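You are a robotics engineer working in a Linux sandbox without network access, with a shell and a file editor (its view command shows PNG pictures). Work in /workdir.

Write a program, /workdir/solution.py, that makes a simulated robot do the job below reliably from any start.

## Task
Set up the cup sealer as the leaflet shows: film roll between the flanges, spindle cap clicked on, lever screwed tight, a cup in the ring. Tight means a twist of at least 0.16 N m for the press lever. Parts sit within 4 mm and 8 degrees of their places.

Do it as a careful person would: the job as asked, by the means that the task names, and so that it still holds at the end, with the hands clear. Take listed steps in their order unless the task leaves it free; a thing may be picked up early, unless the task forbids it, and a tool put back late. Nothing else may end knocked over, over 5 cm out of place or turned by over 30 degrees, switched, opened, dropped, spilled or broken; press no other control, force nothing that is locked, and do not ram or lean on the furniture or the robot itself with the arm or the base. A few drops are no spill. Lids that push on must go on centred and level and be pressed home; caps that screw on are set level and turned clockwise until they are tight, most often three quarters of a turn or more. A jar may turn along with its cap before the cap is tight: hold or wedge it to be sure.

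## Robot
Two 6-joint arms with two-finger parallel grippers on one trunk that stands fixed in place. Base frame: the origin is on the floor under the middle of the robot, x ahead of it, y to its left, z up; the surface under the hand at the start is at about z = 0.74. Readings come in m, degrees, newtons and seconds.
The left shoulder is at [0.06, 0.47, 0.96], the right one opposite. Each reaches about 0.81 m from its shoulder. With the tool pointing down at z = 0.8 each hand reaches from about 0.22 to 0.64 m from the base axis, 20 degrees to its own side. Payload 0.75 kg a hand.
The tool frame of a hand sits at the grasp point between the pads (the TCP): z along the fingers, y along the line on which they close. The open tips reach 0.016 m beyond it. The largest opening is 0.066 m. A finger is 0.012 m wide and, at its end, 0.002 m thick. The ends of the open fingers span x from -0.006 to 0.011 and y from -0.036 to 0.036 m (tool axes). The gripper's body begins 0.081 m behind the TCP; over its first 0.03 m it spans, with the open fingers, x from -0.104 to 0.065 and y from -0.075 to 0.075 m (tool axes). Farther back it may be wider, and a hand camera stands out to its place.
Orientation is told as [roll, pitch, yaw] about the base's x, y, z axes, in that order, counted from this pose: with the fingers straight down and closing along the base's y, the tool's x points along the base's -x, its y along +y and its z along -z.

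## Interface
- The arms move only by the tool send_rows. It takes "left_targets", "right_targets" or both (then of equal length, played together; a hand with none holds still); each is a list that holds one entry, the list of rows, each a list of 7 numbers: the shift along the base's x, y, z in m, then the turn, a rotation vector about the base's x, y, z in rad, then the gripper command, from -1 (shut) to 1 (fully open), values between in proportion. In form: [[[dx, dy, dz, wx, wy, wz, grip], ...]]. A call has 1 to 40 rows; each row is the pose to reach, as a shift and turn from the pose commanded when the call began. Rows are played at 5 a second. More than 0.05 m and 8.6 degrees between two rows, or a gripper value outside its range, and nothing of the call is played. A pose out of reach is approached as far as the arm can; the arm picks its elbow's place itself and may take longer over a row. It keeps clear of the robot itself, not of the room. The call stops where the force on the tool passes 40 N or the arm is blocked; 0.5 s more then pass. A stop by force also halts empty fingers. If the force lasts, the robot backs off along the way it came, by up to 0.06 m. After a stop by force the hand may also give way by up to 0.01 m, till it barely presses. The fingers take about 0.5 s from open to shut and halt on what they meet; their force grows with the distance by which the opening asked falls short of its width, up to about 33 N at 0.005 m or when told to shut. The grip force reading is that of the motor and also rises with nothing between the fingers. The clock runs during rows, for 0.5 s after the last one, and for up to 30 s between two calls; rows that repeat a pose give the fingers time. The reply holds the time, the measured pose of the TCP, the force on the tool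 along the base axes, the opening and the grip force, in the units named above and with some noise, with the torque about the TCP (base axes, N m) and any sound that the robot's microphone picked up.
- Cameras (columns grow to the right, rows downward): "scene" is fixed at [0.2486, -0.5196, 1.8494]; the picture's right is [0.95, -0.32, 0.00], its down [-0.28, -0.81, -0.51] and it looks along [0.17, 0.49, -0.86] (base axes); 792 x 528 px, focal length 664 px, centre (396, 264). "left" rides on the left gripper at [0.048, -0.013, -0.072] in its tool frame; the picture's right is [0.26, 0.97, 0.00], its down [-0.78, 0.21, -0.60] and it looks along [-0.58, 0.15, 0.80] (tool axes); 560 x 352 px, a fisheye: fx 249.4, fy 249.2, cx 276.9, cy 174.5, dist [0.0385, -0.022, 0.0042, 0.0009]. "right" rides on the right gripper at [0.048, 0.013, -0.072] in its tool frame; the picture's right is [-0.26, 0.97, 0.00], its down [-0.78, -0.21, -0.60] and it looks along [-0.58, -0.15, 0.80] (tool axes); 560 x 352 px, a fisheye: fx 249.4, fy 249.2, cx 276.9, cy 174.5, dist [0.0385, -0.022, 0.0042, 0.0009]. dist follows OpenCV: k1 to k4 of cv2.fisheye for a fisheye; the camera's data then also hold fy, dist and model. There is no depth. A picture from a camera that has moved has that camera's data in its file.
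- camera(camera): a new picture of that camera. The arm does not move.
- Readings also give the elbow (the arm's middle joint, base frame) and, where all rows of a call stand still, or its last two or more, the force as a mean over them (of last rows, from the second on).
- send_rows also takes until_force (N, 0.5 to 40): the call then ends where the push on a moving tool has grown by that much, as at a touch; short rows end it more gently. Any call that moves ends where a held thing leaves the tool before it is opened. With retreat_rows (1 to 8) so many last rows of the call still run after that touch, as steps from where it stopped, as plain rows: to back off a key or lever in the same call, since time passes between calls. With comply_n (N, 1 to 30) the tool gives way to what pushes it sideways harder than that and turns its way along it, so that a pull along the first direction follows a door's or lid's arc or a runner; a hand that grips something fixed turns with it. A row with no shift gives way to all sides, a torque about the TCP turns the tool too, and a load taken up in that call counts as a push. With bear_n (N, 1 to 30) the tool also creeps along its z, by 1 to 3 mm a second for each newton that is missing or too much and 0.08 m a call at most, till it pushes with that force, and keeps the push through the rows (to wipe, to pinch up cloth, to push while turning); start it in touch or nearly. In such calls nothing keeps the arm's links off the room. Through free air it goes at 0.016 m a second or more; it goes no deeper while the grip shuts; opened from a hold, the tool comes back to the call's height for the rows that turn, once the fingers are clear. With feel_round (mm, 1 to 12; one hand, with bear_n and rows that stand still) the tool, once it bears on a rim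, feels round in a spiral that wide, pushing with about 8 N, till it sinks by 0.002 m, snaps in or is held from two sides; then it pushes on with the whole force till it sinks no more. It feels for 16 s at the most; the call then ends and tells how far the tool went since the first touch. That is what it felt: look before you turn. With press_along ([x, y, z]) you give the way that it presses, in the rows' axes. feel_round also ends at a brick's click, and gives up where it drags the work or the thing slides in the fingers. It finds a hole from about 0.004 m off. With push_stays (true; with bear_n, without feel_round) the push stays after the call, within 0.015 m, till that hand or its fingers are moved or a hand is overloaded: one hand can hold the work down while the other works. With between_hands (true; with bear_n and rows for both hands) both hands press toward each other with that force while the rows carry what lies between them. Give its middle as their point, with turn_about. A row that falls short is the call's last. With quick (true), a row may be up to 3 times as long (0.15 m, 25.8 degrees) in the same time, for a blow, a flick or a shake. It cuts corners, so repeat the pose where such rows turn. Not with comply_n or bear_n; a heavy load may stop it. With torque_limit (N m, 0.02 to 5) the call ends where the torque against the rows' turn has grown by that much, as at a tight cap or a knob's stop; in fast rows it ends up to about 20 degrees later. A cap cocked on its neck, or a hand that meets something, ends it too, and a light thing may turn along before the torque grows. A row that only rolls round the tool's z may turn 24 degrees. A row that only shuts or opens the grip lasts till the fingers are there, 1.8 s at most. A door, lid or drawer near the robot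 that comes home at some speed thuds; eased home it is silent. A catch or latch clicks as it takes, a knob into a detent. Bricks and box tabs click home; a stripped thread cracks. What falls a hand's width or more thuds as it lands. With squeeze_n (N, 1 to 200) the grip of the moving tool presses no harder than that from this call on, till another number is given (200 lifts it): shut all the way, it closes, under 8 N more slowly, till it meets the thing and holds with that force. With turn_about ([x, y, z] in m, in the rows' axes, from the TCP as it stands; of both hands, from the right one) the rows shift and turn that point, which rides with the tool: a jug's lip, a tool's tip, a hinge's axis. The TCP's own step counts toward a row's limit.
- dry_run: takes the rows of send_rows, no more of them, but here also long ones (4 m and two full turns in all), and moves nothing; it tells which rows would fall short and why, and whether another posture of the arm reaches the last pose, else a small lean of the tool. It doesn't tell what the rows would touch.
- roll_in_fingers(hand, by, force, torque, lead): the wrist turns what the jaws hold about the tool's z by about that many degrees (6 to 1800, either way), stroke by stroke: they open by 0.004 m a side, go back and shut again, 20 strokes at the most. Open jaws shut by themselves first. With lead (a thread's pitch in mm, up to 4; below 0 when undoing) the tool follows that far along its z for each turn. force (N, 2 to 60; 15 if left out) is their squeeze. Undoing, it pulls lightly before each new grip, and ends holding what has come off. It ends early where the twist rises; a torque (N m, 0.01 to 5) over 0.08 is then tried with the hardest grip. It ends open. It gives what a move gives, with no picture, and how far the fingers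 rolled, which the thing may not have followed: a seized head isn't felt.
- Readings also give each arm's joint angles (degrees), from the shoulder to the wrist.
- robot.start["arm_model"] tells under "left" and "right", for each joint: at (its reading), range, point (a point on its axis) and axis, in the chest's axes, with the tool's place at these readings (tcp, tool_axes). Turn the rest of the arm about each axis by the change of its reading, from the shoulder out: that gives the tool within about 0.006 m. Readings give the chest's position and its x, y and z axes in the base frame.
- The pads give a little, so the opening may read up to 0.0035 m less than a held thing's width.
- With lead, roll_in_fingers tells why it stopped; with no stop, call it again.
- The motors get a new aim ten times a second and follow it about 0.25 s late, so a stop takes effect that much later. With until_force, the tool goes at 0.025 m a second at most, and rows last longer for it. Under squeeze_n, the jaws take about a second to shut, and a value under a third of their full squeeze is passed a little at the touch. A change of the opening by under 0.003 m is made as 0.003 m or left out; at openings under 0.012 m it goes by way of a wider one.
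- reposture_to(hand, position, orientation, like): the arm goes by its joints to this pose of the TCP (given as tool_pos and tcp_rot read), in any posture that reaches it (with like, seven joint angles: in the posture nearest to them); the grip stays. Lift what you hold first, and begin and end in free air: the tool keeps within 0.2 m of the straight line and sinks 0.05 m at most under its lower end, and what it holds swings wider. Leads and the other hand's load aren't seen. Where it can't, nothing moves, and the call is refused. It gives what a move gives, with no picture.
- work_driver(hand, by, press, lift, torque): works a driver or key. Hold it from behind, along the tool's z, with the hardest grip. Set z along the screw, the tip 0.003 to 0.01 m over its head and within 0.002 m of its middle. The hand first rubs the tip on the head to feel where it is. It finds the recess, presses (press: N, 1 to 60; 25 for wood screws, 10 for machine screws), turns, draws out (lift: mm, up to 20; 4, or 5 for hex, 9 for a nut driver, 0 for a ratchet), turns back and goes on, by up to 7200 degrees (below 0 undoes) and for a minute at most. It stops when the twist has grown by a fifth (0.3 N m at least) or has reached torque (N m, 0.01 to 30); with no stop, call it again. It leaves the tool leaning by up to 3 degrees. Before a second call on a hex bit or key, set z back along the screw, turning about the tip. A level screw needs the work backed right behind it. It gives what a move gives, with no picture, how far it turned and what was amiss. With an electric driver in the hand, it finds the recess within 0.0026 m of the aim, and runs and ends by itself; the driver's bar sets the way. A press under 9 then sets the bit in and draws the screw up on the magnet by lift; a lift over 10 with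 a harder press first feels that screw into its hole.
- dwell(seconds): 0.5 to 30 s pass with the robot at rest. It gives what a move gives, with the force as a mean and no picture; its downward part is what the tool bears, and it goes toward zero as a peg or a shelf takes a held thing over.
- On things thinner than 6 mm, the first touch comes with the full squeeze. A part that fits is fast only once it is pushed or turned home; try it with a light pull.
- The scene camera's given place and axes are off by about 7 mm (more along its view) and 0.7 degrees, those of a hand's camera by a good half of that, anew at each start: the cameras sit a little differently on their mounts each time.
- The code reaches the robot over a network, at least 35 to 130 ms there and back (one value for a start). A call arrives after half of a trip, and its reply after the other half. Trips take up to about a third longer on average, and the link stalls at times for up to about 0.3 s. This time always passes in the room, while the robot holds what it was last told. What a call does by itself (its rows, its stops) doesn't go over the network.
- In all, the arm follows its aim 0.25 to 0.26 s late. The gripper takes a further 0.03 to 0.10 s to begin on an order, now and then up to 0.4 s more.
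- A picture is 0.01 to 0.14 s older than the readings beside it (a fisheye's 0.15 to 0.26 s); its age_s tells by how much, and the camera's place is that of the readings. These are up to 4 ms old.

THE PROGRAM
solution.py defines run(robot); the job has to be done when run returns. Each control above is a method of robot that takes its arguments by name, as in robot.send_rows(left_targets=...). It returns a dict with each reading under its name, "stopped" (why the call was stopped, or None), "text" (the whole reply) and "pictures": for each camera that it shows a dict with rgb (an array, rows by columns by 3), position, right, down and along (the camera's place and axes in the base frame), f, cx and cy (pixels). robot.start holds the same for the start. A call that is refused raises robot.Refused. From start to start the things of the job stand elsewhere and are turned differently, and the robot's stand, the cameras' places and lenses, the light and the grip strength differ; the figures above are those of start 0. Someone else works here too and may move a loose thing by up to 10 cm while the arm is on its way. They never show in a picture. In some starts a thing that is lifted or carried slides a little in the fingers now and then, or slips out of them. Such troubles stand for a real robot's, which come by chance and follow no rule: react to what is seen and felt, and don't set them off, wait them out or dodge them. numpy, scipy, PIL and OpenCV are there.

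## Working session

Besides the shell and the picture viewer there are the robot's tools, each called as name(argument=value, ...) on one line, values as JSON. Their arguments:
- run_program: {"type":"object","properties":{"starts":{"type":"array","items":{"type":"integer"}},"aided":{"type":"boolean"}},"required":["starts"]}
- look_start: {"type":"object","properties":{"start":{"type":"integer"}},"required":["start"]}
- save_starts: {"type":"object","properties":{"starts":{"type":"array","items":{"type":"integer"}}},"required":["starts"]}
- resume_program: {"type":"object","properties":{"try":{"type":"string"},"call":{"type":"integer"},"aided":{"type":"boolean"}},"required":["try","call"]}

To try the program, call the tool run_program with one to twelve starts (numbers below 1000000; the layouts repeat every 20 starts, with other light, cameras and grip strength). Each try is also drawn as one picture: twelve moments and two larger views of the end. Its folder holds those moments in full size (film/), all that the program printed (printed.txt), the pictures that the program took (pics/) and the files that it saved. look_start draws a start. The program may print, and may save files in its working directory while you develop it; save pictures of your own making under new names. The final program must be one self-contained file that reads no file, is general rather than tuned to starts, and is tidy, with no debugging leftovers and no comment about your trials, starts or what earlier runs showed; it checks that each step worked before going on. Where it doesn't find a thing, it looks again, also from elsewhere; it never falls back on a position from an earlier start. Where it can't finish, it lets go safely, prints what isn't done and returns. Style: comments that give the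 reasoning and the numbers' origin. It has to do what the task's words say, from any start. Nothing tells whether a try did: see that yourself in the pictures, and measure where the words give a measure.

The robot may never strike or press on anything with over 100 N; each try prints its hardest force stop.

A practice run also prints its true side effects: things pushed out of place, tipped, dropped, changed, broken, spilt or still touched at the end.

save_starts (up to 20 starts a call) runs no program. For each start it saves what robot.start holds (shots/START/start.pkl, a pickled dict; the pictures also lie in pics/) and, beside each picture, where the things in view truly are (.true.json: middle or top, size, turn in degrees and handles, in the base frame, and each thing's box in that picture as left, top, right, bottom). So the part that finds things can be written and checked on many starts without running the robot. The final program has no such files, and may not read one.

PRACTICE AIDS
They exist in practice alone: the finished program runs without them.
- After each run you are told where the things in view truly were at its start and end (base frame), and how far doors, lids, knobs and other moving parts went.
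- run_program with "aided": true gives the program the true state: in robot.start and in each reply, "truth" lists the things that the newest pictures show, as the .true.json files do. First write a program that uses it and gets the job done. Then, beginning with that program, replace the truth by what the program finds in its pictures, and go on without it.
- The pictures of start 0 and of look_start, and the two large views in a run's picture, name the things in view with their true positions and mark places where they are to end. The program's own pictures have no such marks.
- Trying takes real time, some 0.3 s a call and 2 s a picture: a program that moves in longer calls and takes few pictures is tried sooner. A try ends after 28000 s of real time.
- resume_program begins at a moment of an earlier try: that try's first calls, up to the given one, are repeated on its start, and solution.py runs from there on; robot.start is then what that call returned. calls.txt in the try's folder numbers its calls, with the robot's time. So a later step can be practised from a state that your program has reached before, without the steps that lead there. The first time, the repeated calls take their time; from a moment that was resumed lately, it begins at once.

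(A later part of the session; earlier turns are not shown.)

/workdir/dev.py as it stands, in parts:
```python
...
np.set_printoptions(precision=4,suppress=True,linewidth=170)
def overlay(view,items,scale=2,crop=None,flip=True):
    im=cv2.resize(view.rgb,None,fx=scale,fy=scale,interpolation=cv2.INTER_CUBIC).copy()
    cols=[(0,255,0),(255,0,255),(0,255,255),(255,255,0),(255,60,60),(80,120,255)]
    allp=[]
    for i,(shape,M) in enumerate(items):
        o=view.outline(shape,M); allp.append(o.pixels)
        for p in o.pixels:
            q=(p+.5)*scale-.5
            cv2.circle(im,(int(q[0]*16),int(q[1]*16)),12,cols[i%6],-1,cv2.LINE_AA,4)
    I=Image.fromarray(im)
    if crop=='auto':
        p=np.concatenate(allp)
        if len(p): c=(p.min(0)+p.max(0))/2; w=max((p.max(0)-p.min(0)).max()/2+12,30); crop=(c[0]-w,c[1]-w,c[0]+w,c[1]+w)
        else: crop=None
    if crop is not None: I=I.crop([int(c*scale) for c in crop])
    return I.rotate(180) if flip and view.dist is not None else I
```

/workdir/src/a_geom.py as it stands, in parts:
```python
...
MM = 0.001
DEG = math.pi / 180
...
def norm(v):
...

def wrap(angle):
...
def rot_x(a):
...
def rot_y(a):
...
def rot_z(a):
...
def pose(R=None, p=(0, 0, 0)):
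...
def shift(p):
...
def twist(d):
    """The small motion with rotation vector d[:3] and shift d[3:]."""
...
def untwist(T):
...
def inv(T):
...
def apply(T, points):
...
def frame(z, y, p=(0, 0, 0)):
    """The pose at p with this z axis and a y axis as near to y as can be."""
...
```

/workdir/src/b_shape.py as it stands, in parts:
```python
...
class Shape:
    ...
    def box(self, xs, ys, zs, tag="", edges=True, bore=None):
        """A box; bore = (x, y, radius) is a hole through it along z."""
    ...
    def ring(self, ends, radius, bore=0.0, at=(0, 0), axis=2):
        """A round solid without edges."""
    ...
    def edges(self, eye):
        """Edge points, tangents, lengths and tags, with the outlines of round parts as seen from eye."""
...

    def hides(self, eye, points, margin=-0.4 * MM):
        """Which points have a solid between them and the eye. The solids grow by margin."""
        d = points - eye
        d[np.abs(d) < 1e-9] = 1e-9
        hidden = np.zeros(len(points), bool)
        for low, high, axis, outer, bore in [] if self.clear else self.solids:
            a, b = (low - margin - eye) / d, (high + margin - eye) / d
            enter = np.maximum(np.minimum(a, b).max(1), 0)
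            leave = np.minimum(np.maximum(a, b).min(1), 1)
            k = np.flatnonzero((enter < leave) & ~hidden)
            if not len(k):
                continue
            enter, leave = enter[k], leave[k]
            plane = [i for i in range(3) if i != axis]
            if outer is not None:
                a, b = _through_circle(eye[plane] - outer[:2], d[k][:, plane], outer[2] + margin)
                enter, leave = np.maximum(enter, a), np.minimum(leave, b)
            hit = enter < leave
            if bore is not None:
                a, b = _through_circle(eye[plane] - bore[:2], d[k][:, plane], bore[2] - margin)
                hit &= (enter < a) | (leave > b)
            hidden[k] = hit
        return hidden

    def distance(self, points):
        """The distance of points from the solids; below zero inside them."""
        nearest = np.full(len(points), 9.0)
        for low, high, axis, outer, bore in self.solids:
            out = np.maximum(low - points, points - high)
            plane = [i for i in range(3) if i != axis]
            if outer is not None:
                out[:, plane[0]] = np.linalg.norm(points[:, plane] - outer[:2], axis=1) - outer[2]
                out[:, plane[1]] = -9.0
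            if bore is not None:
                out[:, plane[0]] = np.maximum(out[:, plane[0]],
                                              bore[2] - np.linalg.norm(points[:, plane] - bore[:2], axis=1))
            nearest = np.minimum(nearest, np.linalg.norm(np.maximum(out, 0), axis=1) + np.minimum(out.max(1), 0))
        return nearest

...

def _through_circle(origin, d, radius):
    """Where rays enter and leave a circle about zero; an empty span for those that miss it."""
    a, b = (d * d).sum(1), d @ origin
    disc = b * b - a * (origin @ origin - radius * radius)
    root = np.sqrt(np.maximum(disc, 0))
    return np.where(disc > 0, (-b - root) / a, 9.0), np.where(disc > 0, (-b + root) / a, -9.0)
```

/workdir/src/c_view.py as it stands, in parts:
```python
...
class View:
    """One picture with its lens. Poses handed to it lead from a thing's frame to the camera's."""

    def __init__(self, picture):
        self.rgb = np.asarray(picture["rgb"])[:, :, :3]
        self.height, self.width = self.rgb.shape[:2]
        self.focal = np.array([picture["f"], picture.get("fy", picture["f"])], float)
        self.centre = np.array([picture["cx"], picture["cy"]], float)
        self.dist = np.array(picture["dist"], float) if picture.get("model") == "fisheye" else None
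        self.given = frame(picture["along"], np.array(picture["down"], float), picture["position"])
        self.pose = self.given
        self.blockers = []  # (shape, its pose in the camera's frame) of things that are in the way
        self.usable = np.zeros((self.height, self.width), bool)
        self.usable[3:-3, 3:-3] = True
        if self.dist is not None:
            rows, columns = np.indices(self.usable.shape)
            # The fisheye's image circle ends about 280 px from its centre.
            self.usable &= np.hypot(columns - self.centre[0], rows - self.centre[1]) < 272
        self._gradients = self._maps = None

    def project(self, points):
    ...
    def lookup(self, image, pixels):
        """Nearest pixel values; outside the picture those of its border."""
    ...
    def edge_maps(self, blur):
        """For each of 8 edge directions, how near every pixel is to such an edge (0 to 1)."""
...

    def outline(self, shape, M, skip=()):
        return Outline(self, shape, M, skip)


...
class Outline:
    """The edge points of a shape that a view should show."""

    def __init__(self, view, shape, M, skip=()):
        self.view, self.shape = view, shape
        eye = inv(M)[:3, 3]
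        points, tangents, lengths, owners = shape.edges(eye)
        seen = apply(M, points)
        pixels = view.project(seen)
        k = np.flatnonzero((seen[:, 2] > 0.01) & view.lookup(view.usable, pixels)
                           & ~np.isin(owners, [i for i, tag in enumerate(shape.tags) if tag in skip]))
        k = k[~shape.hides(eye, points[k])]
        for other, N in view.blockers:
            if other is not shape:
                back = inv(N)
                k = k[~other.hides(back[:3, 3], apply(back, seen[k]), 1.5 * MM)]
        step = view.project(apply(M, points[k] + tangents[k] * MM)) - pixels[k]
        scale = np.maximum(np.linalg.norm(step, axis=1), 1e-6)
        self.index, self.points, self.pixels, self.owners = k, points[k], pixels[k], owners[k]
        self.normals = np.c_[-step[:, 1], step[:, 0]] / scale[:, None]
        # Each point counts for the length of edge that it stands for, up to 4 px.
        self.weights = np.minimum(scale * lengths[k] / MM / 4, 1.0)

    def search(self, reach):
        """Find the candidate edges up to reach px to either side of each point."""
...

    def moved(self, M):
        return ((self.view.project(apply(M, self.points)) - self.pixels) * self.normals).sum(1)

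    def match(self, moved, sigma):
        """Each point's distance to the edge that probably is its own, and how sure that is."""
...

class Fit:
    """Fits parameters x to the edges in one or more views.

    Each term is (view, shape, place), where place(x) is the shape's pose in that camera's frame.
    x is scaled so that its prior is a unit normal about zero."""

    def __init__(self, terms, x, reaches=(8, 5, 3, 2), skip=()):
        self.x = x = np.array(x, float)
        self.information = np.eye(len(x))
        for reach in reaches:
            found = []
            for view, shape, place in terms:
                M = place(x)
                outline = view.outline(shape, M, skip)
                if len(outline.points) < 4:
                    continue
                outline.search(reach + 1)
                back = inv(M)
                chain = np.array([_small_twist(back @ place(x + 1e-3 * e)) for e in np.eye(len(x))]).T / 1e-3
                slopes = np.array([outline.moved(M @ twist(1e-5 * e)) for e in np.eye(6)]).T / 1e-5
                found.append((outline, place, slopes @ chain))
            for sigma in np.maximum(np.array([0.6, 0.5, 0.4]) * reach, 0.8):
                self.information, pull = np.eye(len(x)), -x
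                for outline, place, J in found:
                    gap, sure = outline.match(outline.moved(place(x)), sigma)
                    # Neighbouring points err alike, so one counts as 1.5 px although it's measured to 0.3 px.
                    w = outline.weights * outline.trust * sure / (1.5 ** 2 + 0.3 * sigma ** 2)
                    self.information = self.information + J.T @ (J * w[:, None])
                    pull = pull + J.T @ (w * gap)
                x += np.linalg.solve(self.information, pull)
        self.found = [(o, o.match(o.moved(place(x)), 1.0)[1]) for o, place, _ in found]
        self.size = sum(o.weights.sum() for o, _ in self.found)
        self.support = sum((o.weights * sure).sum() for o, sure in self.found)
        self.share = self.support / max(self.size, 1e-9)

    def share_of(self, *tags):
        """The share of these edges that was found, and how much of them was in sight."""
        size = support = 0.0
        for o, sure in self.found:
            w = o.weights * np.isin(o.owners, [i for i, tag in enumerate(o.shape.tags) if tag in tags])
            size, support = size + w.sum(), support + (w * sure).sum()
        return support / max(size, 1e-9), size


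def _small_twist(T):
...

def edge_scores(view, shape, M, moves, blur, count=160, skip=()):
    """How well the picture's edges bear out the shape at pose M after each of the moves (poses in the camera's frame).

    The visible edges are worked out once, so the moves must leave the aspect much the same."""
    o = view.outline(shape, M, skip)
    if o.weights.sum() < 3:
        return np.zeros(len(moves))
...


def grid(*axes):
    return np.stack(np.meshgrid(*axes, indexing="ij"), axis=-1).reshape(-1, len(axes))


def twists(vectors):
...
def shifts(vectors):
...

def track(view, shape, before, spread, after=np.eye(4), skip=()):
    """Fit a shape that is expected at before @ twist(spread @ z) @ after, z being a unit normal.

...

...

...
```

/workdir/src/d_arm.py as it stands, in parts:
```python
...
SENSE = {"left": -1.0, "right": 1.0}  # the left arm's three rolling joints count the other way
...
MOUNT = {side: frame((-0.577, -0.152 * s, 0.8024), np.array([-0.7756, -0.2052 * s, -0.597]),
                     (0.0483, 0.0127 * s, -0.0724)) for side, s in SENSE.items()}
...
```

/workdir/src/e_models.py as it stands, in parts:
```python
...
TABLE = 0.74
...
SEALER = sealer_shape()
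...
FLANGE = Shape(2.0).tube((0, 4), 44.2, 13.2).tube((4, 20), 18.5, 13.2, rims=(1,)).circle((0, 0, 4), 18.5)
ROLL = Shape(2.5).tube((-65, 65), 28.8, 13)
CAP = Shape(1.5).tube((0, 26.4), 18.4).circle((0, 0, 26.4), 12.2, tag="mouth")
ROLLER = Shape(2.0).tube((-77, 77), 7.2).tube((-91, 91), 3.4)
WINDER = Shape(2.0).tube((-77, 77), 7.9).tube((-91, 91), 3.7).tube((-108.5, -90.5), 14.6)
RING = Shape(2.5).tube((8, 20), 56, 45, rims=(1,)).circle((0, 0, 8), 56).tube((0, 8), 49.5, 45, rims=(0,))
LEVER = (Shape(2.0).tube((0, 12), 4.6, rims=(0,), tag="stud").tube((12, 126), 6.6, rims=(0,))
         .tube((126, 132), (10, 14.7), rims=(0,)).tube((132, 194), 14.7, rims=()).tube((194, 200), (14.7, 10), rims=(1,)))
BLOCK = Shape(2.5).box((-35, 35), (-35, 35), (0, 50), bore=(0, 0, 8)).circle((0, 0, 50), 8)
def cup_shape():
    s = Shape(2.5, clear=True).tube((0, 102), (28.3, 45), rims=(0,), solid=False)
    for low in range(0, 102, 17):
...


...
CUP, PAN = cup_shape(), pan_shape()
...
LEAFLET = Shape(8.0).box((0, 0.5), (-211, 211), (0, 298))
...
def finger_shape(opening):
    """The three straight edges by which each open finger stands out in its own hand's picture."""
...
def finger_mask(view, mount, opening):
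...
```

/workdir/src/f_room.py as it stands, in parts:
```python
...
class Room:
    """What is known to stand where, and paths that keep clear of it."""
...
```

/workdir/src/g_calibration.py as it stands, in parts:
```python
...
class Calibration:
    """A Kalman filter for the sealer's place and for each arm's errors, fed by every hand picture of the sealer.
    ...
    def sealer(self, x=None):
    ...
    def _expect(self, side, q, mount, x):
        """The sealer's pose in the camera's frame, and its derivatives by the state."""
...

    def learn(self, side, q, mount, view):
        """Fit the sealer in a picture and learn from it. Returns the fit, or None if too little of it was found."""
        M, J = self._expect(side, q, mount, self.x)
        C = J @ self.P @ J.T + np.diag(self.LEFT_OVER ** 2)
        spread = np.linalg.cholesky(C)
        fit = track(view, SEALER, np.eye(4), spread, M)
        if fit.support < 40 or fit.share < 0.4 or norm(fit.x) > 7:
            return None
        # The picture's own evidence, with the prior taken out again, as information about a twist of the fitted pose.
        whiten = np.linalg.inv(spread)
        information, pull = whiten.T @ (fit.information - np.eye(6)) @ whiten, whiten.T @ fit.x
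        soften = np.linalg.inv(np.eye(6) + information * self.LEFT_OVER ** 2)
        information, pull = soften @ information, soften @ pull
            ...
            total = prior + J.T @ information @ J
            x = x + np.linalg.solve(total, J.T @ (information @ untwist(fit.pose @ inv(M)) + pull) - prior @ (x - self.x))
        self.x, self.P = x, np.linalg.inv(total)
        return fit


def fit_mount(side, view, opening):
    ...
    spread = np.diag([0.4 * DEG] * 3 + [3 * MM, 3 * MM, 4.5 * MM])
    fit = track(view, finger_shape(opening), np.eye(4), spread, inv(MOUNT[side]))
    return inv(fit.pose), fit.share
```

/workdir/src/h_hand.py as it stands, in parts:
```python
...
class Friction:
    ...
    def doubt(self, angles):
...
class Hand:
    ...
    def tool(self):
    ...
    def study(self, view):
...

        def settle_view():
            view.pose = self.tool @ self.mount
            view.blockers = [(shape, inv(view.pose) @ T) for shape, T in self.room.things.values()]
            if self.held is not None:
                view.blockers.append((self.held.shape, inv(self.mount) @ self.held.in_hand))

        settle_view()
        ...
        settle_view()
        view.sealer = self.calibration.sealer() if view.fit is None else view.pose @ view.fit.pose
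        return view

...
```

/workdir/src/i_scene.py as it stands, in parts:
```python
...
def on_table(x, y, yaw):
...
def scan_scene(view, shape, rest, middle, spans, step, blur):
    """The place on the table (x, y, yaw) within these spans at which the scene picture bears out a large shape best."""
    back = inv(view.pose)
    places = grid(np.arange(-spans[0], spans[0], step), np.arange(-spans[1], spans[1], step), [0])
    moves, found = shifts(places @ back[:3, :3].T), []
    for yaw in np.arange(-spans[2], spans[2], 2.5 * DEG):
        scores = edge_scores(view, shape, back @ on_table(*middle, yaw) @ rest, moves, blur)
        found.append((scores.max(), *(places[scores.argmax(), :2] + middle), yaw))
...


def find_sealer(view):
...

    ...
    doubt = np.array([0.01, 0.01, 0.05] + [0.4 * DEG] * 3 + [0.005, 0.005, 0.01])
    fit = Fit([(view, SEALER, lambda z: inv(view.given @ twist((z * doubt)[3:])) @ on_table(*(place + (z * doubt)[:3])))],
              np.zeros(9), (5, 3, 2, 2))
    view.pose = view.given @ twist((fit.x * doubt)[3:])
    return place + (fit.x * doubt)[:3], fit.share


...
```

```bash
cd /workdir && python3 - <<'E'
p='src/b_shape.py'; s=open(p).read()
old=s[s.index("    def hides(self"):s.index("    def distance(self")]
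new='''    def hides(self, eye, points, margin=-0.4 * MM):
        """Which points have a solid between them and the eye. The solids grow by margin."""
        d = points - eye
        d[np.abs(d) < 1e-9] = 1e-9
        hidden = np.zeros(len(points), bool)
        if self.clear or not self.solids:
            return hidden
        near = np.flatnonzero(np.less(*_through_box(eye, d, *self.bounds, margin)))
        for low, high, axis, outer, bore in self.solids if len(near) else []:
            enter, leave = _through_box(eye, d[near], low, high, margin)
            crossed = (enter < leave) & ~hidden[near]
            if not crossed.any():
                continue
            k, enter, leave = near[crossed], enter[crossed], leave[crossed]
            plane = [i for i in range(3) if i != axis]
            if outer is not None:
                a, b = _through_circle(eye[plane] - outer[:2], d[k][:, plane], outer[2] + margin)
                enter, leave = np.maximum(enter, a), np.minimum(leave, b)
            hit = enter < leave
            if bore is not None:
                a, b = _through_circle(eye[plane] - bore[:2], d[k][:, plane], bore[2] - margin)
                hit &= (enter < a) | (leave > b)
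            hidden[k] = hit
        return hidden

'''
s=s.replace(old,new)
s=s.replace('''def _through_circle(''','''def _through_box(origin, d, low, high, margin):
    """Where the segments from origin to origin + d enter and leave a box."""
    a, b = ((low - margin - origin) / d).T, ((high + margin - origin) / d).T
    first, last = np.minimum(a, b), np.maximum(a, b)
    return (np.maximum(np.maximum(first[0], first[1]), np.maximum(first[2], 0)),
            np.minimum(np.minimum(last[0], last[1]), np.minimum(last[2], 1)))


def _through_circle(''')
open(p,'w').write(s)

p='src/c_view.py'; s=open(p).read()
s=s.replace('''    """One picture with its lens. Poses handed to it lead from a thing's frame to the camera's."""''','''    """One picture with its lens and its pose in the base frame."""''')
s=s.replace('''        self.blockers = []  # (shape, its pose in the camera's frame) of things that are in the way
''','''        self.blockers = {}  # name: (shape, pose) of the things that may be in the way
''')
s=s.replace('''    def outline(self, shape, M, skip=()):
        return Outline(self, shape, M, skip)
''','''    def sees(self, points, ignore=(), margin=1.5 * MM):
        """The pixels of points, and which of these are in sight."""
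        local = apply(inv(self.pose), points)
        pixels = self.project(local)
        seen = (local[:, 2] > 0.01) & self.lookup(self.usable, pixels)
        for name, (shape, T) in self.blockers.items():
            if name not in ignore and seen.any():
                back = inv(T)
                seen[seen] = ~shape.hides(apply(back, self.pose[:3, 3]), apply(back, points[seen]), margin)
        return pixels, seen
''')
old=s[s.index("    def __init__(self, view, shape, M, skip=()):"):s.index("        step = view.project(apply(M, points[k]")]
new='''    def __init__(self, view, shape, T, ignore=()):
        self.view, self.shape = view, shape
        M = inv(view.pose) @ T
        eye = inv(M)[:3, 3]
        points, tangents, lengths, owners = shape.edges(eye)
        pixels, seen = view.sees(apply(T, points), ignore)
        k = np.flatnonzero(seen)
        k = k[~shape.hides(eye, points[k])]
'''
s=s.replace(old,new)
s=s.replace('''    def moved(self, M):
        return ((self.view.project(apply(M, self.points)) - self.pixels) * self.normals).sum(1)
''','''    def moved(self, T):
        """How far each point moves across its edge when the shape goes to this pose."""
        return ((self.view.project(apply(inv(self.view.pose) @ T, self.points)) - self.pixels) * self.normals).sum(1)

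    def scores(self, moves, blur, count=160):
        """How well the picture's edges bear out the shape after each of the moves, which must leave its aspect much the same."""
        if self.weights.sum() < 3:
            return np.zeros(len(moves))
        view, total = self.view, np.cumsum(self.weights)
        k = np.searchsorted(total, (np.arange(count) + 0.5) * total[-1] / count)
        bins = np.rint(np.arctan2(self.normals[k, 1], self.normals[k, 0]) * 8 / math.pi).astype(int) % 8
        points, maps, out = apply(self.pose, self.points[k]).astype(np.float32), view.edge_maps(blur), []
        for chunk in np.array_split((inv(view.pose) @ moves).astype(np.float32), len(moves) // 1000 + 1):
            pixels = view.project(points @ chunk[:, :3, :3].transpose(0, 2, 1) + chunk[:, None, :3, 3])
            u = np.clip(np.rint(pixels[..., 0]), 0, view.width - 1).astype(int)
            v = np.clip(np.rint(pixels[..., 1]), 0, view.height - 1).astype(int)
            out.append(maps[bins, v, u].mean(1))
        return np.concatenate(out)
''').replace("self.view, self.shape = view, shape\n","self.view, self.shape, self.pose = view, shape, T\n")
old=s[s.index("class Fit:"):s.index("    def share_of")]
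new='''class Fit:
    """Fits the pose place(x) of a shape to the edges in some views. x is scaled so that its prior is a unit normal."""

    def __init__(self, views, shape, place, x, reaches=(4, 3, 2, 2), ignore=()):
        self.x = x = np.array(x, float)
        self.shape, self.information = shape, np.eye(len(x))
        for reach in reaches:
            T = place(x)
            chain = np.array([_small_twist(inv(T) @ place(x + 1e-3 * e)) for e in np.eye(len(x))]).T / 1e-3
            nudged, found = [T @ twist(1e-5 * e) for e in np.eye(6)], []
            for view in views:
                outline = Outline(view, shape, T, ignore)
                if len(outline.points) >= 4:
                    outline.search(reach + 1)
                    found.append((outline, np.array([outline.moved(N) for N in nudged]).T / 1e-5 @ chain))
            for sigma in np.maximum(np.array([0.6, 0.5, 0.4]) * reach, 0.8):
                self.information, pull, T = np.eye(len(x)), -x, place(x)
                for outline, J in found:
                    gap, sure = outline.match(outline.moved(T), sigma)
                    # Neighbouring points err alike, so one counts as 1.5 px although it's measured to 0.3 px.
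                    w = outline.weights * outline.trust * sure / (1.5 ** 2 + 0.3 * sigma ** 2)
                    self.information = self.information + J.T @ (J * w[:, None])
                    pull = pull + J.T @ (w * gap)
                x += np.linalg.solve(self.information, pull)
        self.pose = place(x)
        self.found = [(o, o.match(o.moved(self.pose), 1.0)[1]) for o, _ in found]
        self.size = sum(o.weights.sum() for o, _ in self.found)
        self.support = sum((o.weights * sure).sum() for o, sure in self.found)
        self.share = self.support / max(self.size, 1e-9)

'''
s=s.replace(old,new)
old=s[s.index("def edge_scores"):s.index("def grid(")]
s=s.replace(old,'')
old=s[s.index("def track("):]
new='''def track(views, shape, before, spread, after=np.eye(4), ignore=()):
    """Fit a shape that is expected at before @ twist(spread @ z) @ after, z being a unit normal.

    Where the doubt spans more than a few pixels, likely poses are first drawn by lot and scored."""

    def place(z):
        return before @ twist(spread @ z) @ after

    size = spread.shape[1]
    starts = np.zeros((1, size))
    outlines = [Outline(view, shape, before @ after, ignore) for view in views]
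    weights = np.concatenate([o.weights for o in outlines])
    slopes = np.array([np.concatenate([o.moved(place(0.01 * e)) for o in outlines]) for e in np.eye(size)]) / 0.01
    squares, ways = np.linalg.eigh((slopes * weights) @ slopes.T / (weights.sum() + 1e-9))
    pixels = np.sqrt(np.maximum(squares, 1e-9))
    if pixels.max() > 2.5:
        lots = np.random.default_rng(0)
        Z = lots.normal(size=(3000, size)) * 1.4
        for blur in (4, 2, 1):
            moves = before @ twists(Z @ spread.T) @ inv(before)
            scores = sum(o.weights.sum() * o.scores(moves, blur, 160 // len(views)) for o in outlines) / weights.sum()
            best = Z[np.argsort(0.002 * (Z * Z).sum(1) - scores)[:40]]
            Z = np.repeat(best, 30, axis=0) + (lots.normal(size=(1200, size)) * np.minimum(0.5, 0.5 * blur / pixels)) @ ways.T
        for z in best:
            if len(starts) < 4 and np.linalg.norm((starts[1:] - z) @ ways * pixels, axis=1).min(initial=9) > 2:
                starts = np.r_[starts, [z]]
    return max((Fit(views, shape, place, z, ignore=ignore) for z in starts), key=lambda f: f.share - 0.003 * f.x @ f.x)
'''
s=s.replace(old,new)
open(p,'w').write(s)

p='src/g_calibration.py'; s=open(p).read()
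s=s.replace('''        fit = track(view, SEALER, np.eye(4), spread, M)
''','''        fit = track([view], SEALER, view.pose, spread, M, ("sealer",))
        fit.seen = inv(view.pose) @ fit.pose
''').replace("untwist(fit.pose @ inv(M))","untwist(fit.seen @ inv(M))")
s=s.replace('''    fit = track(view, finger_shape(opening), np.eye(4), spread, inv(MOUNT[side]))
    return inv(fit.pose), fit.share''','''    fit = track([view], finger_shape(opening), view.pose, spread, inv(MOUNT[side]))
    return inv(fit.pose) @ view.pose, fit.share''')
open(p,'w').write(s)

p='src/h_hand.py'; s=open(p).read()
s=s.replace('''            view.blockers = [(shape, inv(view.pose) @ T) for shape, T in self.room.things.values()]
            if self.held is not None:
                view.blockers.append((self.held.shape, inv(self.mount) @ self.held.in_hand))
''','''            view.blockers = dict(self.room.things)
            if self.held is not None:
                view.blockers[self.held.name] = (self.held.shape, self.tool @ self.held.in_hand)
''').replace("view.pose @ view.fit.pose","view.pose @ view.fit.seen")
open(p,'w').write(s)

p='src/i_scene.py'; s=open(p).read()
s=s.replace('''    back = inv(view.pose)
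    places''','''    places''').replace("shifts(places @ back[:3, :3].T), []","shifts(places), []").replace("edge_scores(view, shape, back @ on_table(*middle, yaw) @ rest, moves, blur)","Outline(view, shape, on_table(*middle, yaw) @ rest).scores(moves, blur)")
old=s[s.index("    fit = Fit([(view"):s.index("    return place + (fit.x")]
s=s.replace(old,'''    fit = Fit([view], SEALER, lambda z: view.given @ inv(view.given @ twist((z * doubt)[3:]))
              @ on_table(*(place + (z * doubt)[:3])), np.zeros(9), (5, 3, 2, 2))
    view.pose = view.given @ twist((fit.x * doubt)[3:])
''')
open(p,'w').write(s)

p='dev.py'; s=open(p).read()
s=s.replace("o=view.outline(shape,M)","o=Outline(view,shape,M,ignore)").replace("flip=True):","flip=True,ignore=()):")
open(p,'w').write(s)
E
cat > src/j_parts.py <<'E'
# ---------------------------------------------------------------- the parts and how they are found

# Colours as ranges of log green, log red/green and log blue/green, each less that of the table's wood in the
# same camera, which takes out the exposure and the colour cast.
COLOURS = {
    "orange": ((-1.6, 0.35, -1.8), (0.3, 1.0, -0.15)),
    "red": ((-1.8, 0.45, -0.1), (0.0, 1.6, 0.45)),
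    "blue": ((-1.3, -0.9, 0.42), (0.3, -0.25, 1.2)),
    "teal": ((-0.5, -0.8, 0.0), (0.8, -0.22, 0.35)),
    "film": ((-0.1, -0.8, 0.05), (1.5, -0.06, 0.35)),
    "grey": ((-0.65, -0.2, 0.09), (1.5, -0.06, 0.36)),
    "black": ((-4.0, -0.28, 0.08), (-0.45, -0.01, 0.5)),
    "brown": ((-0.9, 0.06, -0.45), (0.3, 0.3, -0.06)),
}


def tones(view):
    r, g, b = cv2.split(np.log(cv2.GaussianBlur(view.rgb.astype(np.float32), (0, 0), 0.7) + 6))
    return cv2.merge([g, r - g, b - g])


def wood_tone(views):
    """The table's tone in the views of one camera."""
    points = grid(np.arange(0.27, 0.8, 0.02), np.arange(-0.55, 0.6, 0.02), [TABLE + MM])
    samples = []
    for view in views:
        pixels, seen = view.sees(points, margin=0)
        samples.append(view.lookup(tones(view), pixels[seen]))
    return np.median(np.concatenate(samples), axis=0)


def colour_masks(view):
    if view.masks is None:
        relative = tones(view) - view.wood.astype(np.float32)
        view.masks = {name: cv2.inRange(relative, *bounds) > 0 for name, bounds in COLOURS.items()}
    return view.masks


def round_about(radius, z, count=12):
    a = np.arange(count) * 2 * math.pi / count
    return np.c_[radius * np.cos(a), radius * np.sin(a), np.full(count, z)]


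def on_axis(low, high, count=10):
    return np.c_[np.zeros((count, 2)), np.linspace(low, high, count)]


def lying(height, rise=0.0):
    """A round part on its side with its z along the table's x, rising by an angle."""
    return pose(rot_y((90 - rise) * DEG), (0, 0, height * MM))


def standing(height=0.0, upside_down=False):
    return pose(rot_x(math.pi * upside_down), (0, 0, height * MM))


class Part:
    """A thing to be found: its shape, where it has which colour, and the ways in which it can lie on the table."""

    def __init__(self, name, shape, paint, lies, is_round=True):
        self.name, self.shape, self.lies, self.is_round = name, shape, lies, is_round
        self.paint = {colour: np.array(points, float) * MM for colour, points in paint.items()}
        self.pose = None
        self.in_hand = None

    @property
    def middle(self):
        return apply(self.pose, np.mean(self.shape.bounds, axis=0))

    def colour_share(self, views, T):
        """How much of the paint shows where the part would have it at this pose; the worse colour counts."""
        shares = []
        for colour, points in self.paint.items():
            points = apply(T, points)
            hits = [view.lookup(colour_masks(view)[colour], pixels[seen])
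                    for view in views for pixels, seen in [view.sees(points, (self.name,))]]
            hits = np.concatenate(hits)
            shares.append((hits.sum() + 0.5) / (len(hits) + 1))
        return min(shares)

    def fit(self, views, T, shift_doubt, turn_doubt, height_doubt=1.5 * MM, tilt_doubt=1 * DEG):
        """Fit the part about a pose in which it rests on something."""
        middle = shift(apply(T, np.mean(self.shape.bounds, axis=0)))
        spread = np.diag([tilt_doubt, tilt_doubt, turn_doubt, shift_doubt, shift_doubt, height_doubt])
        if self.is_round:
            spread[:3] -= np.outer(T[:3, 2], T[:3, 2]) @ spread[:3]
        fit = track(views, self.shape, middle, spread, inv(middle) @ T, (self.name,))
        fit.colour = self.colour_share(views, fit.pose)
        return fit


class Finder:
    """Searches views for parts. Their colours, laid on level planes and averaged over the views, propose places;
    a fit of the edges decides."""

    STEP = 0.004

    def __init__(self, views, low=(0.2, -0.72), high=(0.9, 0.72)):
        self.views, self.layers = views, {}
        self.xs, self.ys = (np.arange(a, b, self.STEP) for a, b in zip(low, high))
        self.open = [self._open(view) for view in views]

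    @staticmethod
    def _open(view):
        """Where a view shows the table, or what stands on it, rather than the sealer or the leaflet."""
        pixels = grid(np.arange(1, view.height, 4), np.arange(1, view.width, 4))[:, ::-1]
        rays = view.rays(pixels) @ view.pose[:3, :3].T
        points = view.pose[:3, 3] + rays * ((TABLE + MM - view.pose[2, 3]) / np.minimum(rays[:, 2:], -0.05))
        loose = [name for name in view.blockers if name not in ("sealer", "leaflet", "furniture")]
        seen = view.sees(points, loose, 0)[1] & (rays[:, 2] < -0.05)
        seen = cv2.erode(seen.reshape(-1, len(range(1, view.width, 4))).astype(np.uint8), np.ones((3, 3), np.uint8))
        return cv2.resize(seen, (view.width, view.height), interpolation=cv2.INTER_NEAREST) > 0

    def layer(self, height, colour):
        """For each point of a level plane, the share of the views that show this colour there."""
        level = int(round(height / 0.008))
        if level not in self.layers:
            points = grid(self.xs, self.ys, [TABLE + level * 0.008]).astype(np.float32).reshape(len(self.xs), -1, 3)
            self.layers[level] = {"at": []}
            for view, is_open in zip(self.views, self.open):
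                local = apply(inv(view.pose), points)
                pixels = view.project(local).astype(np.float32)
                weight = cv2.remap(is_open.astype(np.float32), pixels, None, cv2.INTER_NEAREST)
                weight *= (local[..., 2] > 0) * view.focal[0] / np.linalg.norm(local, axis=2) / 700
                self.layers[level]["at"].append((view, pixels, weight))
        layer = self.layers[level]
        if colour not in layer:
            total = sum(weight * cv2.remap(colour_masks(view)[colour].astype(np.float32), pixels, None, cv2.INTER_LINEAR)
                        for view, pixels, weight in layer["at"])
            layer[colour] = np.pad(total / (sum(weight for _, _, weight in layer["at"]) + 0.3), 60)
        return layer[colour]

    def proposals(self, part, count):
        """The poses at which the part's colours are there and end where the part ends, the best first."""
        found, size = [], (len(self.xs), len(self.ys))
        for lie in part.lies:
            terms = []
            for colour, points in part.paint.items():
                points = apply(lie, points)
                halo = grid(*[np.arange(-0.22, 0.22, 0.005)] * 2, [points[:, 2].mean()])
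                gap, near = part.shape.distance(apply(inv(lie), halo)), cKDTree(points[:, :2]).query(halo[:, :2])[0]
                halo = halo[(gap > 0.007) & (gap < 0.012) & (near > 0.012) & (near < 0.05)]
                halo = halo[::len(halo) // 24 + 1]
                terms += [(colour, points, 1 / len(points)), (colour, halo, -0.7 / max(len(halo), 1))]
            spins = [0.0] if part.is_round and abs(lie[2, 2]) > 0.99 else np.arange(0, 360, 6) * DEG
            scores = np.zeros((len(spins), *size), np.float32)
            for score, spin in zip(scores, spins):
                for colour, points, weight in terms:
                    for x, y, z in points @ rot_z(spin).T:
                        i, j = 60 + int(round(x / self.STEP)), 60 + int(round(y / self.STEP))
                        score += weight / len(part.paint) * self.layer(z, colour)[i:i + size[0], j:j + size[1]]
            for _ in range(count):
                k, i, j = np.unravel_index(scores.argmax(), scores.shape)
                found.append((float(scores[k, i, j]), on_table(self.xs[i], self.ys[j], spins[k]) @ lie))
                similar = np.abs(wrap(np.array(spins) - spins[k])) < 35 * DEG
                scores[similar, max(i - 5, 0):i + 6, max(j - 5, 0):j + 6] = -1
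        return sorted(found, key=lambda item: -item[0])[:count]

    def best_views(self, part, T, count=4):
        sizes = [Outline(view, part.shape, T, (part.name,)).weights.sum() for view in self.views]
        return [self.views[k] for k in np.argsort(sizes)[::-1][:count]]
E
sed -i 's/        self._gradients = self._maps = None/        self.wood = None  # the table'"'"'s tone in this camera\n        self._gradients = self._maps = self.masks = None/' src/c_view.py
cat > src/k_kit.py <<'E'
def make_parts():
    """The parts. The first way of lying is the one on its rest, the others are those after a fall."""
    def flange(name):
        return Part(name, FLANGE, {"orange": np.r_[round_about(34, 2, 16), round_about(15, 13, 6)]},
                    [lying(47.7, -2), standing(), standing(20, True)])

    return [
        flange("inner flange"), flange("outer flange"),
        Part("film roll", ROLL, {"film": np.r_[on_axis(-58, 58) + (0, 16, 0), on_axis(-58, 58) - (0, 16, 0)],
                                 "teal": on_axis(-15, 25, 4)}, [lying(36), lying(28.5)]),
        Part("cap", CAP, {"black": np.r_[round_about(10, 6, 6), round_about(10, 20, 6)]}, [lying(28), lying(19)]),
        Part("winder", WINDER, {"blue": np.r_[on_axis(-72, 72, 12), round_about(8, -100, 6)]}, [lying(26), lying(11, -2.3)]),
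        Part("lever", LEVER, {"red": on_axis(135, 192, 6), "grey": on_axis(52, 120, 6)}, [lying(7, 3), standing(4)]),
        Part("cup", CUP, {"grey": np.r_[round_about(46, 104, 16), on_axis(5, 95, 5), round_about(25, 50, 8)]}, [standing()]),
        Part("ring", RING, {"grey": round_about(50.5, 20, 24)}, [standing()]),
        Part("pan", PAN, {"grey": np.r_[grid((-38, -13, 13, 38), (-42, -14, 14, 42), [5]), grid([-51], (-16, 0, 16), [31])]},
             [standing()], is_round=False),
        Part("roller", ROLLER, {"grey": on_axis(-85, 85, 16)}, [lying(26), lying(8)]),
        Part("block", BLOCK, {"brown": grid((-27, -9, 9, 27), (-27, -9, 9, 27), [48])}, [standing()], is_round=False)]
E
cat > data.py <<'E'
from dev import *
def run_of(s): return '%s_start%d'%('008' if s in(0,2) else '009' if s<11 else '010',s)
def load(run):
    D=pickle.load(open(f'runs/{run}/log.pkl','rb')); V=[]
    cal=Calibration(0,0,0); cal.x=D['cal']; cal.P=D['P']; S=cal.sealer(); room=Room(); room.things['sealer']=(SEALER,S); room.things['leaflet']=(LEAFLET,D['leaflet'])
    for l in D['log']:
        v=View(l['pic']); v.usable&=~finger_mask(v,l['mount'],l['opening']); v.tag=l['tag']; v.side=l['side']
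        v.pose=cal.tool(l['side'],l['read'])@l['mount']; v.blockers=dict(room.things); V.append(v)
    for side in SENSE:
        vs=[v for v in V if v.side==side]; w=wood_tone(vs)
        for v in vs: v.wood=w
    return D,V,cal,room
E
cat > t.py <<'E'
from data import *
poses=pickle.load(open('tmp/poses.pkl','rb'))
names={'inner flange':'orange flange','cap':'spindle cap','winder':'blue winder','lever':'press lever','cup':'plastic cup','ring':'cup ring','pan':'drip pan','roller':'steel roller','block':'lever block'}
for s in map(int,sys.argv[1:]):
    t0=time.time(); D,V,cal,room=load(run_of(s)); F=Finder(V); print(s,'load',round(time.time()-t0,1))
    for p in make_parts():
        if p.name=='outer flange': continue
        t0=time.time(); P=F.proposals(p,4); t1=time.time(); out=''
        for sc,T in P:
            f=p.fit(F.best_views(p,T),T,.004,4*DEG,.002)
            m=np.mean(p.shape.bounds,axis=0)
            d=min(norm(apply(f.pose,m)-t['centre']) for t in D['truth'] if t['name']==names.get(p.name,p.name))
            out+=' | %.2f e%.2f c%.2f s%3d d%3d'%(sc,f.share,f.colour,f.support,d*1000)
        print('  ',p.name.ljust(12),out,' %.1f %.1f'%(t1-t0,time.time()-t1))
E
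python3 t.py 2 11
```

```text
2 load 0.2
   inner flange  | 0.83 e0.63 c0.91 s157 d  6 | 0.78 e0.66 c0.96 s162 d  5 | 0.78 e0.45 c0.88 s116 d 13 | 0.77 e0.51 c0.91 s117 d 18  1.0 1.0
   film roll     | 0.80 e0.77 c0.91 s240 d  5 | 0.78 e0.77 c0.91 s237 d  5 | 0.76 e0.77 c0.96 s240 d  5 | 0.75 e0.77 c0.96 s237 d  5  0.2 0.2
   cap           | 0.85 e0.41 c0.85 s 53 d  6 | 0.84 e0.71 c0.90 s 88 d  5 | 0.84 e0.39 c0.87 s 45 d  5 | 0.84 e0.73 c0.90 s 90 d  5  0.1 0.2
   winder        | 0.73 e0.71 c0.83 s202 d  5 | 0.69 e0.49 c0.77 s137 d 18 | 0.64 e0.65 c0.86 s181 d 12 | 0.61 e0.45 c0.77 s128 d 21  0.1 0.2
   lever         | 0.83 e0.57 c0.94 s165 d  6 | 0.61 e0.36 c0.62 s107 d 23 | 0.55 e0.35 c0.66 s 98 d 27 | 0.46 e0.43 c0.02 s120 d125  0.9 0.3
   cup           | 0.55 e0.78 c0.95 s363 d  5 | 0.43 e0.19 c0.67 s109 d 25 | 0.42 e0.12 c0.94 s 22 d894 | 0.42 e0.17 c0.61 s 24 d854  0.1 0.2
   ring          | 0.93 e0.80 c0.99 s382 d  2 | 0.42 e0.12 c0.89 s 24 d946 | 0.35 e0.23 c0.85 s 21 d857 | 0.34 e0.12 c0.99 s  9 d488  0.0 0.2
   pan           | 0.44 e0.76 c0.88 s175 d  5 | 0.43 e0.23 c0.89 s 35 d451 | 0.42 e0.04 c0.93 s  4 d1222 | 0.42 e0.10 c0.85 s 14 d1213  0.1 0.2
   roller        | 0.91 e0.55 c0.99 s138 d  5 | 0.91 e0.56 c0.99 s139 d  5 | 0.88 e0.54 c0.98 s131 d 21 | 0.87 e0.56 c0.96 s138 d 21  0.1 0.2
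   block         | 0.68 e0.77 c0.73 s210 d  5 | 0.68 e0.77 c0.73 s210 d  5 | 0.64 e0.77 c0.73 s210 d  5 | 0.64 e0.77 c0.73 s210 d  5  0.1 0.1
11 load 0.2
   inner flange  | 0.84 e0.71 c0.97 s204 d  3 | 0.78 e0.68 c0.99 s120 d  4 | 0.72 e0.40 c0.82 s 82 d 15 | 0.66 e0.54 c0.79 s152 d 17  0.9 0.9
   film roll     | 0.79 e0.81 c0.91 s240 d  4 | 0.79 e0.80 c0.91 s239 d  5 | 0.78 e0.51 c0.88 s154 d 13 | 0.77 e0.80 c0.91 s238 d  5  0.2 0.2
   cap           | 0.83 e0.47 c0.81 s 50 d  6 | 0.82 e0.46 c0.90 s 59 d  6 | 0.81 e0.70 c0.93 s 86 d  4 | 0.81 e0.67 c0.88 s 88 d  4  0.1 0.4
   winder        | 0.93 e0.76 c0.99 s233 d  6 | 0.85 e0.75 c0.99 s230 d  7 | 0.85 e0.49 c0.88 s152 d 14 | 0.74 e0.48 c0.82 s142 d 34  0.1 0.3
   lever         | 0.70 e0.56 c0.93 s124 d 15 | 0.67 e0.64 c0.75 s149 d 12 | 0.60 e0.41 c0.76 s 85 d 21 | 0.54 e0.29 c0.64 s 60 d 48  0.9 0.3
   cup           | 0.65 e0.80 c0.92 s366 d  5 | 0.41 e0.16 c0.53 s 88 d 34 | 0.38 e0.07 c0.89 s  7 d994 | 0.37 e0.22 c0.58 s102 d 30  0.1 0.2
   ring          | 0.94 e0.84 c0.99 s404 d  7 | 0.38 e0.29 c0.97 s 54 d951 | 0.37 e0.04 c0.90 s  7 d1071 | 0.35 e0.45 c0.79 s170 d224  0.0 0.2
   pan           | 0.44 e0.55 c0.92 s127 d  8 | 0.42 e0.57 c0.90 s173 d 10 | 0.39 e0.38 c0.85 s156 d  4 | 0.39 e0.24 c0.89 s 30 d1186  0.1 0.2
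   roller        | 0.84 e0.65 c0.99 s130 d  5 | 0.83 e0.64 c0.99 s129 d  5 | 0.76 e0.55 c0.83 s110 d 25 | 0.74 e0.55 c0.83 s110 d 25  0.1 0.2
   block         | 0.78 e0.74 c0.82 s186 d  6 | 0.78 e0.74 c0.82 s186 d  6 | 0.75 e0.74 c0.82 s186 d  6 | 0.75 e0.74 c0.82 s186 d  6  0.1 0.1
```

```bash
cd /workdir
python3 - <<'E'
p='src/c_view.py'; s=open(p).read()
s=s.replace('''        self.pose = self.given
''','''        self.pose = self.given
        self.doubt = np.zeros((6, 6))  # the pose errs by twist(doubt @ z), z being a unit normal
''')
old=s[s.index("class Fit:"):s.index("        self.size = sum(")]
new='''class Fit:
    """Fits the pose place(x) of a shape to the edges in some views. x is scaled so that its prior is a unit normal.

    Each view's own pose may give way within its doubt."""

    def __init__(self, views, shape, place, x, reaches=(4, 3, 2, 2), ignore=()):
        size = len(x)
        x = np.r_[x, np.zeros(6 * len(views))]
        self.shape = shape

        def seen(k, x):
            view = views[k]
            return view.pose @ twist(view.doubt @ x[size + 6 * k:][:6]) @ inv(view.pose) @ place(x[:size])

        for reach in reaches:
            found = []
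            for k, view in enumerate(views):
                T = seen(k, x)
                outline = Outline(view, shape, T, ignore)
                if len(outline.points) >= 4:
                    outline.search(reach + 1)
                    chain = np.zeros((6, len(x)))
                    for i in [*range(size), *range(size + 6 * k, size + 6 * k + 6)]:
                        chain[:, i] = _small_twist(inv(T) @ seen(k, x + 1e-3 * np.eye(len(x))[i])) / 1e-3
                    slopes = np.array([outline.moved(T @ twist(1e-5 * e)) for e in np.eye(6)]).T / 1e-5
                    found.append((k, outline, slopes @ chain))
            for sigma in np.maximum(np.array([0.6, 0.5, 0.4]) * reach, 0.8):
                information, pull = np.eye(len(x)), -x
                for k, outline, J in found:
                    gap, sure = outline.match(outline.moved(seen(k, x)), sigma)
                    # Neighbouring points err alike, so one counts as 1.5 px although it's measured to 0.3 px.
                    w = outline.weights * outline.trust * sure / (1.5 ** 2 + 0.3 * sigma ** 2)
                    information = information + J.T @ (J * w[:, None])
                    pull = pull + J.T @ (w * gap)
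                x += np.linalg.solve(information, pull)
        self.x, self.pose, self.surprise = x[:size], place(x[:size]), float(x @ x)
        self.covariance = np.linalg.inv(information)[:size, :size]
        self.found = [(o, o.match(o.moved(seen(k, x)), 1.0)[1]) for k, o, _ in found]
'''
s=s.replace(old,new).replace("f.share - 0.003 * f.x @ f.x","f.share - 0.003 * f.surprise")
open(p,'w').write(s)

p='src/g_calibration.py'; s=open(p).read()
old=s[s.index("    def learn(self"):s.index("        # The picture's own evidence")]
new='''    def learn(self, side, q, mount, view):
        """Fit the sealer in a picture, learn from it, and set the view's pose and doubt as against the sealer."""
        M, J = self._expect(side, q, mount, self.x)
        spread = np.linalg.cholesky(J @ self.P @ J.T + np.diag(self.LEFT_OVER ** 2))
        view.pose, view.doubt = self.tool(side, q) @ mount, np.zeros((6, 6))
        fit = track([view], SEALER, view.pose, spread, M, ("sealer",))
        view.fit = fit if fit.support > 40 and fit.share > 0.4 and norm(fit.x) < 7 else None
        if view.fit is None:
            view.doubt = spread
            return
        seen = inv(view.pose) @ fit.pose
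'''
s=s.replace(old,new).replace("(fit.information - np.eye(6))","(np.linalg.inv(fit.covariance) - np.eye(6))").replace("untwist(fit.seen @","untwist(seen @")
s=s.replace('''        self.x, self.P = x, np.linalg.inv(total)
        return fit
''','''        self.x, self.P = x, np.linalg.inv(total)
        view.pose, view.doubt = self.sealer() @ inv(seen), spread @ np.linalg.cholesky(fit.covariance)
''')
open(p,'w').write(s)

p='src/j_parts.py'; s=open(p).read()
s=s.replace('''    "brown": ((-0.9, 0.06, -0.45), (0.3, 0.3, -0.06)),
''','''    "brown": ((-0.9, 0.06, -0.45), (0.3, 0.3, -0.06)),
    "wood": ((-1.5, -0.05, -0.45), (0.5, 0.3, 0.08)),
''')
old=s[s.index("            terms = []\n"):s.index("            spins = [0.0]")]
new='''            terms, plane = [], grid(*[np.arange(-0.22, 0.22, 0.005)] * 2, [0])
            gap = np.min([part.shape.distance(apply(inv(lie), plane + (0, 0, z))) for z in np.arange(0, 0.21, 0.008)], axis=0)
            rim = plane[(gap > 0.007) & (gap < 0.012)]
            for colour, points in part.paint.items():
                points = apply(lie, points)
                halo = rim[cKDTree(points[:, :2]).query(rim[:, :2])[0] < 0.05] + (0, 0, points[:, 2].mean())
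                halo = halo[::len(halo) // 24 + 1]
                terms += [(colour, points, 1 / len(points)), (colour, halo, -0.5 / len(halo)), ("wood", halo, 0.3 / len(halo))]
'''
s=s.replace(old,new)
s+='''
    def find(self, part, others=(), count=8):
        """The best fit of the part that doesn't lie inside one of the other parts, or None."""
        fits = []
        for score, T in self.proposals(part, count):
            if score > 0.3:
                fit = part.fit(self.best_views(part, T), T, 4 * MM, 4 * DEG, 2 * MM, 1.5 * DEG)
                fit.rating = fit.share + 0.3 * fit.colour + 0.3 * score
                points = apply(fit.pose, np.concatenate(list(part.paint.values())))
                if fit.believable and all(np.mean(o.shape.distance(apply(inv(o.pose), points)) < 3 * MM) < 0.3 for o in others):
                    fits.append(fit)
        return max(fits, key=lambda f: f.rating, default=None)
'''
s=s.replace('''        fit.colour = self.colour_share(views, fit.pose)
''','''        fit.colour = self.colour_share(views, fit.pose)
        # True places reach a share of 0.5 to 0.8 and a colour of 0.7 or more.
        fit.believable = fit.support > 30 and fit.share > 0.42 and fit.colour > 0.5
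''')
open(p,'w').write(s)
p='src/e_models.py'; s=open(p).read()
s=s.replace("(28.3, 45), rims=(0,), solid=False)","(28.3, 45), rims=(0,), solid=False).ring((0, 2), 28.3)")
open(p,'w').write(s)
p='data.py'; s=open(p).read()
s=s.replace("v.blockers=dict(room.things); V.append(v)","v.blockers=dict(room.things); v.doubt=np.diag(cal.LEFT_OVER); V.append(v)")
s+='''
def find_all(V):
    F=Finder(V); parts=make_parts(); found=[]
    for p in parts:
        f=F.find(p,found,12 if 'flange' in p.name else 8); p.f=f
        if f is None: continue
        p.pose=f.pose; found.append(p)
        for v in V: v.blockers[p.name]=(p.shape,p.pose)
    return parts
'''
open(p,'w').write(s)
E
cat > t.py <<'E'
from data import *
names={'inner flange':'orange flange','outer flange':'orange flange','cap':'spindle cap','winder':'blue winder','lever':'press lever','cup':'plastic cup','ring':'cup ring','pan':'drip pan','roller':'steel roller','block':'lever block'}
out={}
for s in range(20):
    t0=time.time(); D,V,cal,room=load(run_of(s)); line='%2d'%s; parts=find_all(V); out[s]={p.name:p.pose for p in parts}; out[s]['sealer']=cal.sealer(); out[s]['leaflet']=D['leaflet']
    for p in parts:
        if p.f is None: line+=' | %s NONE'%p.name[:4]; continue
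        d=min((norm(p.middle-t['centre']),t['yaw']) for t in D['truth'] if t['name']==names.get(p.name,p.name))
        yaw=math.atan2(*p.pose[1::-1,2 if p.is_round else 0])/DEG
        line+=' |%s %2d %2d'%(p.name[:3],p.f.share*100,d[0]*1000)+(' %4d'%(yaw if p.name!='pan' else wrap((yaw-d[1])*DEG)/DEG) if p.name not in('cup','ring','block','roller','lever') else '')
    print(line,' %.0fs'%(time.time()-t0))
pickle.dump(out,open('tmp/poses.pkl','wb'))
E
export OMP_NUM_THREADS=1 OPENBLAS_NUM_THREADS=1; python3 t.py
```

```text
 0 |inn 72  2  100 |out 69  2  -79 |fil 80  2   89 |cap 67  2  109 |win 76  4   86 | leve NONE |cup 79  4 |rin 82  4 |pan 73  3   90 |rol 55  1 |blo 65  5  15s
 1 |inn 71  1  108 |out 64  2  -72 |fil 80  2  120 |cap 75  2 -113 |win 74  3   86 |lev 68  5 |cup 77  1 |rin 78  3 |pan 71  2   89 |rol 58 564 |blo 74  3  16s
 2 |inn 65  5  117 |out 62  6  -62 |fil 77  3   50 |cap 74  5  -72 |win 71  5   86 |lev 62  6 |cup 79  4 |rin 79  3 |pan 76  5   89 |rol 57  5 |blo 76  5  15s
 3 |inn 71 12   56 |out 70 12 -123 |fil 81 10  -79 |cap 73 12  112 |win 73  9   90 |lev 62 10 |cup 81  8 |rin 80  7 |pan 77  7   90 |rol 57  9 |blo 78  9  15s
 4 |inn 74  5   77 |out 68  6 -101 |fil 83  5   62 |cap 73  6  101 |win 71  4   90 |lev 59  2 |cup 79  4 |rin 78  5 |pan 78  3   90 |rol 47  5 |blo 75  2  15s
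 5 |inn 70  3   74 |out 67  4 -104 |fil 81  3  -79 |cap 69  3  122 |win 77  3   76 |lev 67  4 |cup 82  3 |rin 81  3 |pan 78  4   90 |rol 63  4 |blo 76  3  15s
 6 |inn 63  2  105 |out 64  2  -74 |fil 81  2 -118 |cap 76  1  -97 |win 73  2   62 |lev 69  2 |cup 81  2 |rin 81  4 |pan 76  3   90 |rol 59  1 |blo 75  2  13s
 7 |inn 68  5  -70 |out 66  4  110 |fil 83  4  -79 |cap 74  5   63 |win 72  7   88 |lev 61  6 |cup 79  5 |rin 78  5 |pan 76  7   90 |rol 60  5 |blo 75  7  15s
 8 |inn 69  3  104 |out 64  5  -75 |fil 81  3 -111 |cap 70  2  111 |win 73  6   94 |lev 63  7 |cup 79  4 |rin 77  6 |pan 76  6   89 |rol 53 27 |blo 75  6  15s
 9 |inn 67  7  100 |out 64  8  -80 |fil 80  7  119 |cap 74  7   62 |win 76  6   88 | leve NONE |cup 80  6 |rin 78  6 |pan 70  5   89 |rol 57  7 |blo 66  6  14s
10 |inn 70  2  118 |out 69  1  -62 |fil 78  3  -60 |cap 75  2  -86 |win 77  3   93 |lev 69  3 |cup 79  3 |rin 80  4 |pan 79  2   90 |rol 58  2 |blo 76  2  15s
11 |inn 74  3 -117 |out 70  4   62 |fil 82  4  -88 |cap 71  4  113 |win 76  5   86 |lev 65 13 |cup 81  6 |rin 80  8 |pan 76  8   89 |rol 64  6 |blo 75  6  14s
12 |inn 73  1   84 |out 67  2  -95 |fil 81  3   64 |cap 70  1  119 |win 75  3   85 |lev 71  3 |cup 80  2 |rin 81  3 |pan 79  4   90 |rol 61  3 |blo 75  3  13s
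13 |inn 75  6   84 |out 68  5  -95 |fil 81  6 -101 |cap 76  5  -98 |win 76  4   81 |lev 71  3 |cup 82  5 |rin 81  6 |pan 81  5   89 |rol 63  4 |blo 76  4  15s
14 |inn 71  6  -92 |out 71  6   88 |fil 81  7  -87 |cap 76  5 -123 |win 72  9   78 | leve NONE |cup 79  9 |rin 79 10 |pan 75 12   88 |rol 64 10 |blo 61 10  15s
15 |inn 72  9  -97 |out 71  9   83 |fil 77  7 -120 |cap 73 11  -79 |win 72 10   94 |lev 70 11 |cup 81  9 |rin 81  7 |pan 75  7   91 |rol 65 12 |blo 76  9  14s
16 |inn 73  4 -130 |out 64  5   49 |fil 79  4  104 |cap 73  3 -109 |win 73  4   95 |lev 69  4 |cup 79  4 |rin 80  4 |pan 76  4   89 |rol 59  6 |blo 74  4  14s
17 |inn 74 10  114 |out 69 10  -66 |fil 81 10  107 |cap 75 11   73 |win 75 17   83 |lev 63 19 |cup 80 16 |rin 80 14 |pan 76 16   91 |rol 55 20 |blo 75 18  14s
18 |inn 68  7   90 |out 63  6  -89 |fil 83  7  129 |cap 71  7  122 |win 75 10   89 |lev 64  9 |cup 78  8 |rin 78  8 |pan 73  8   90 |rol 54 433 |blo 74  9  15s
19 |inn 70  1  125 |out 63  2  -55 |fil 77  2  118 |cap 74  2  124 |win 74  1   85 |lev 69  3 |cup 81  1 |rin 81  3 |pan 78  3   89 |rol 72  0 |blo 76  2  13s
```

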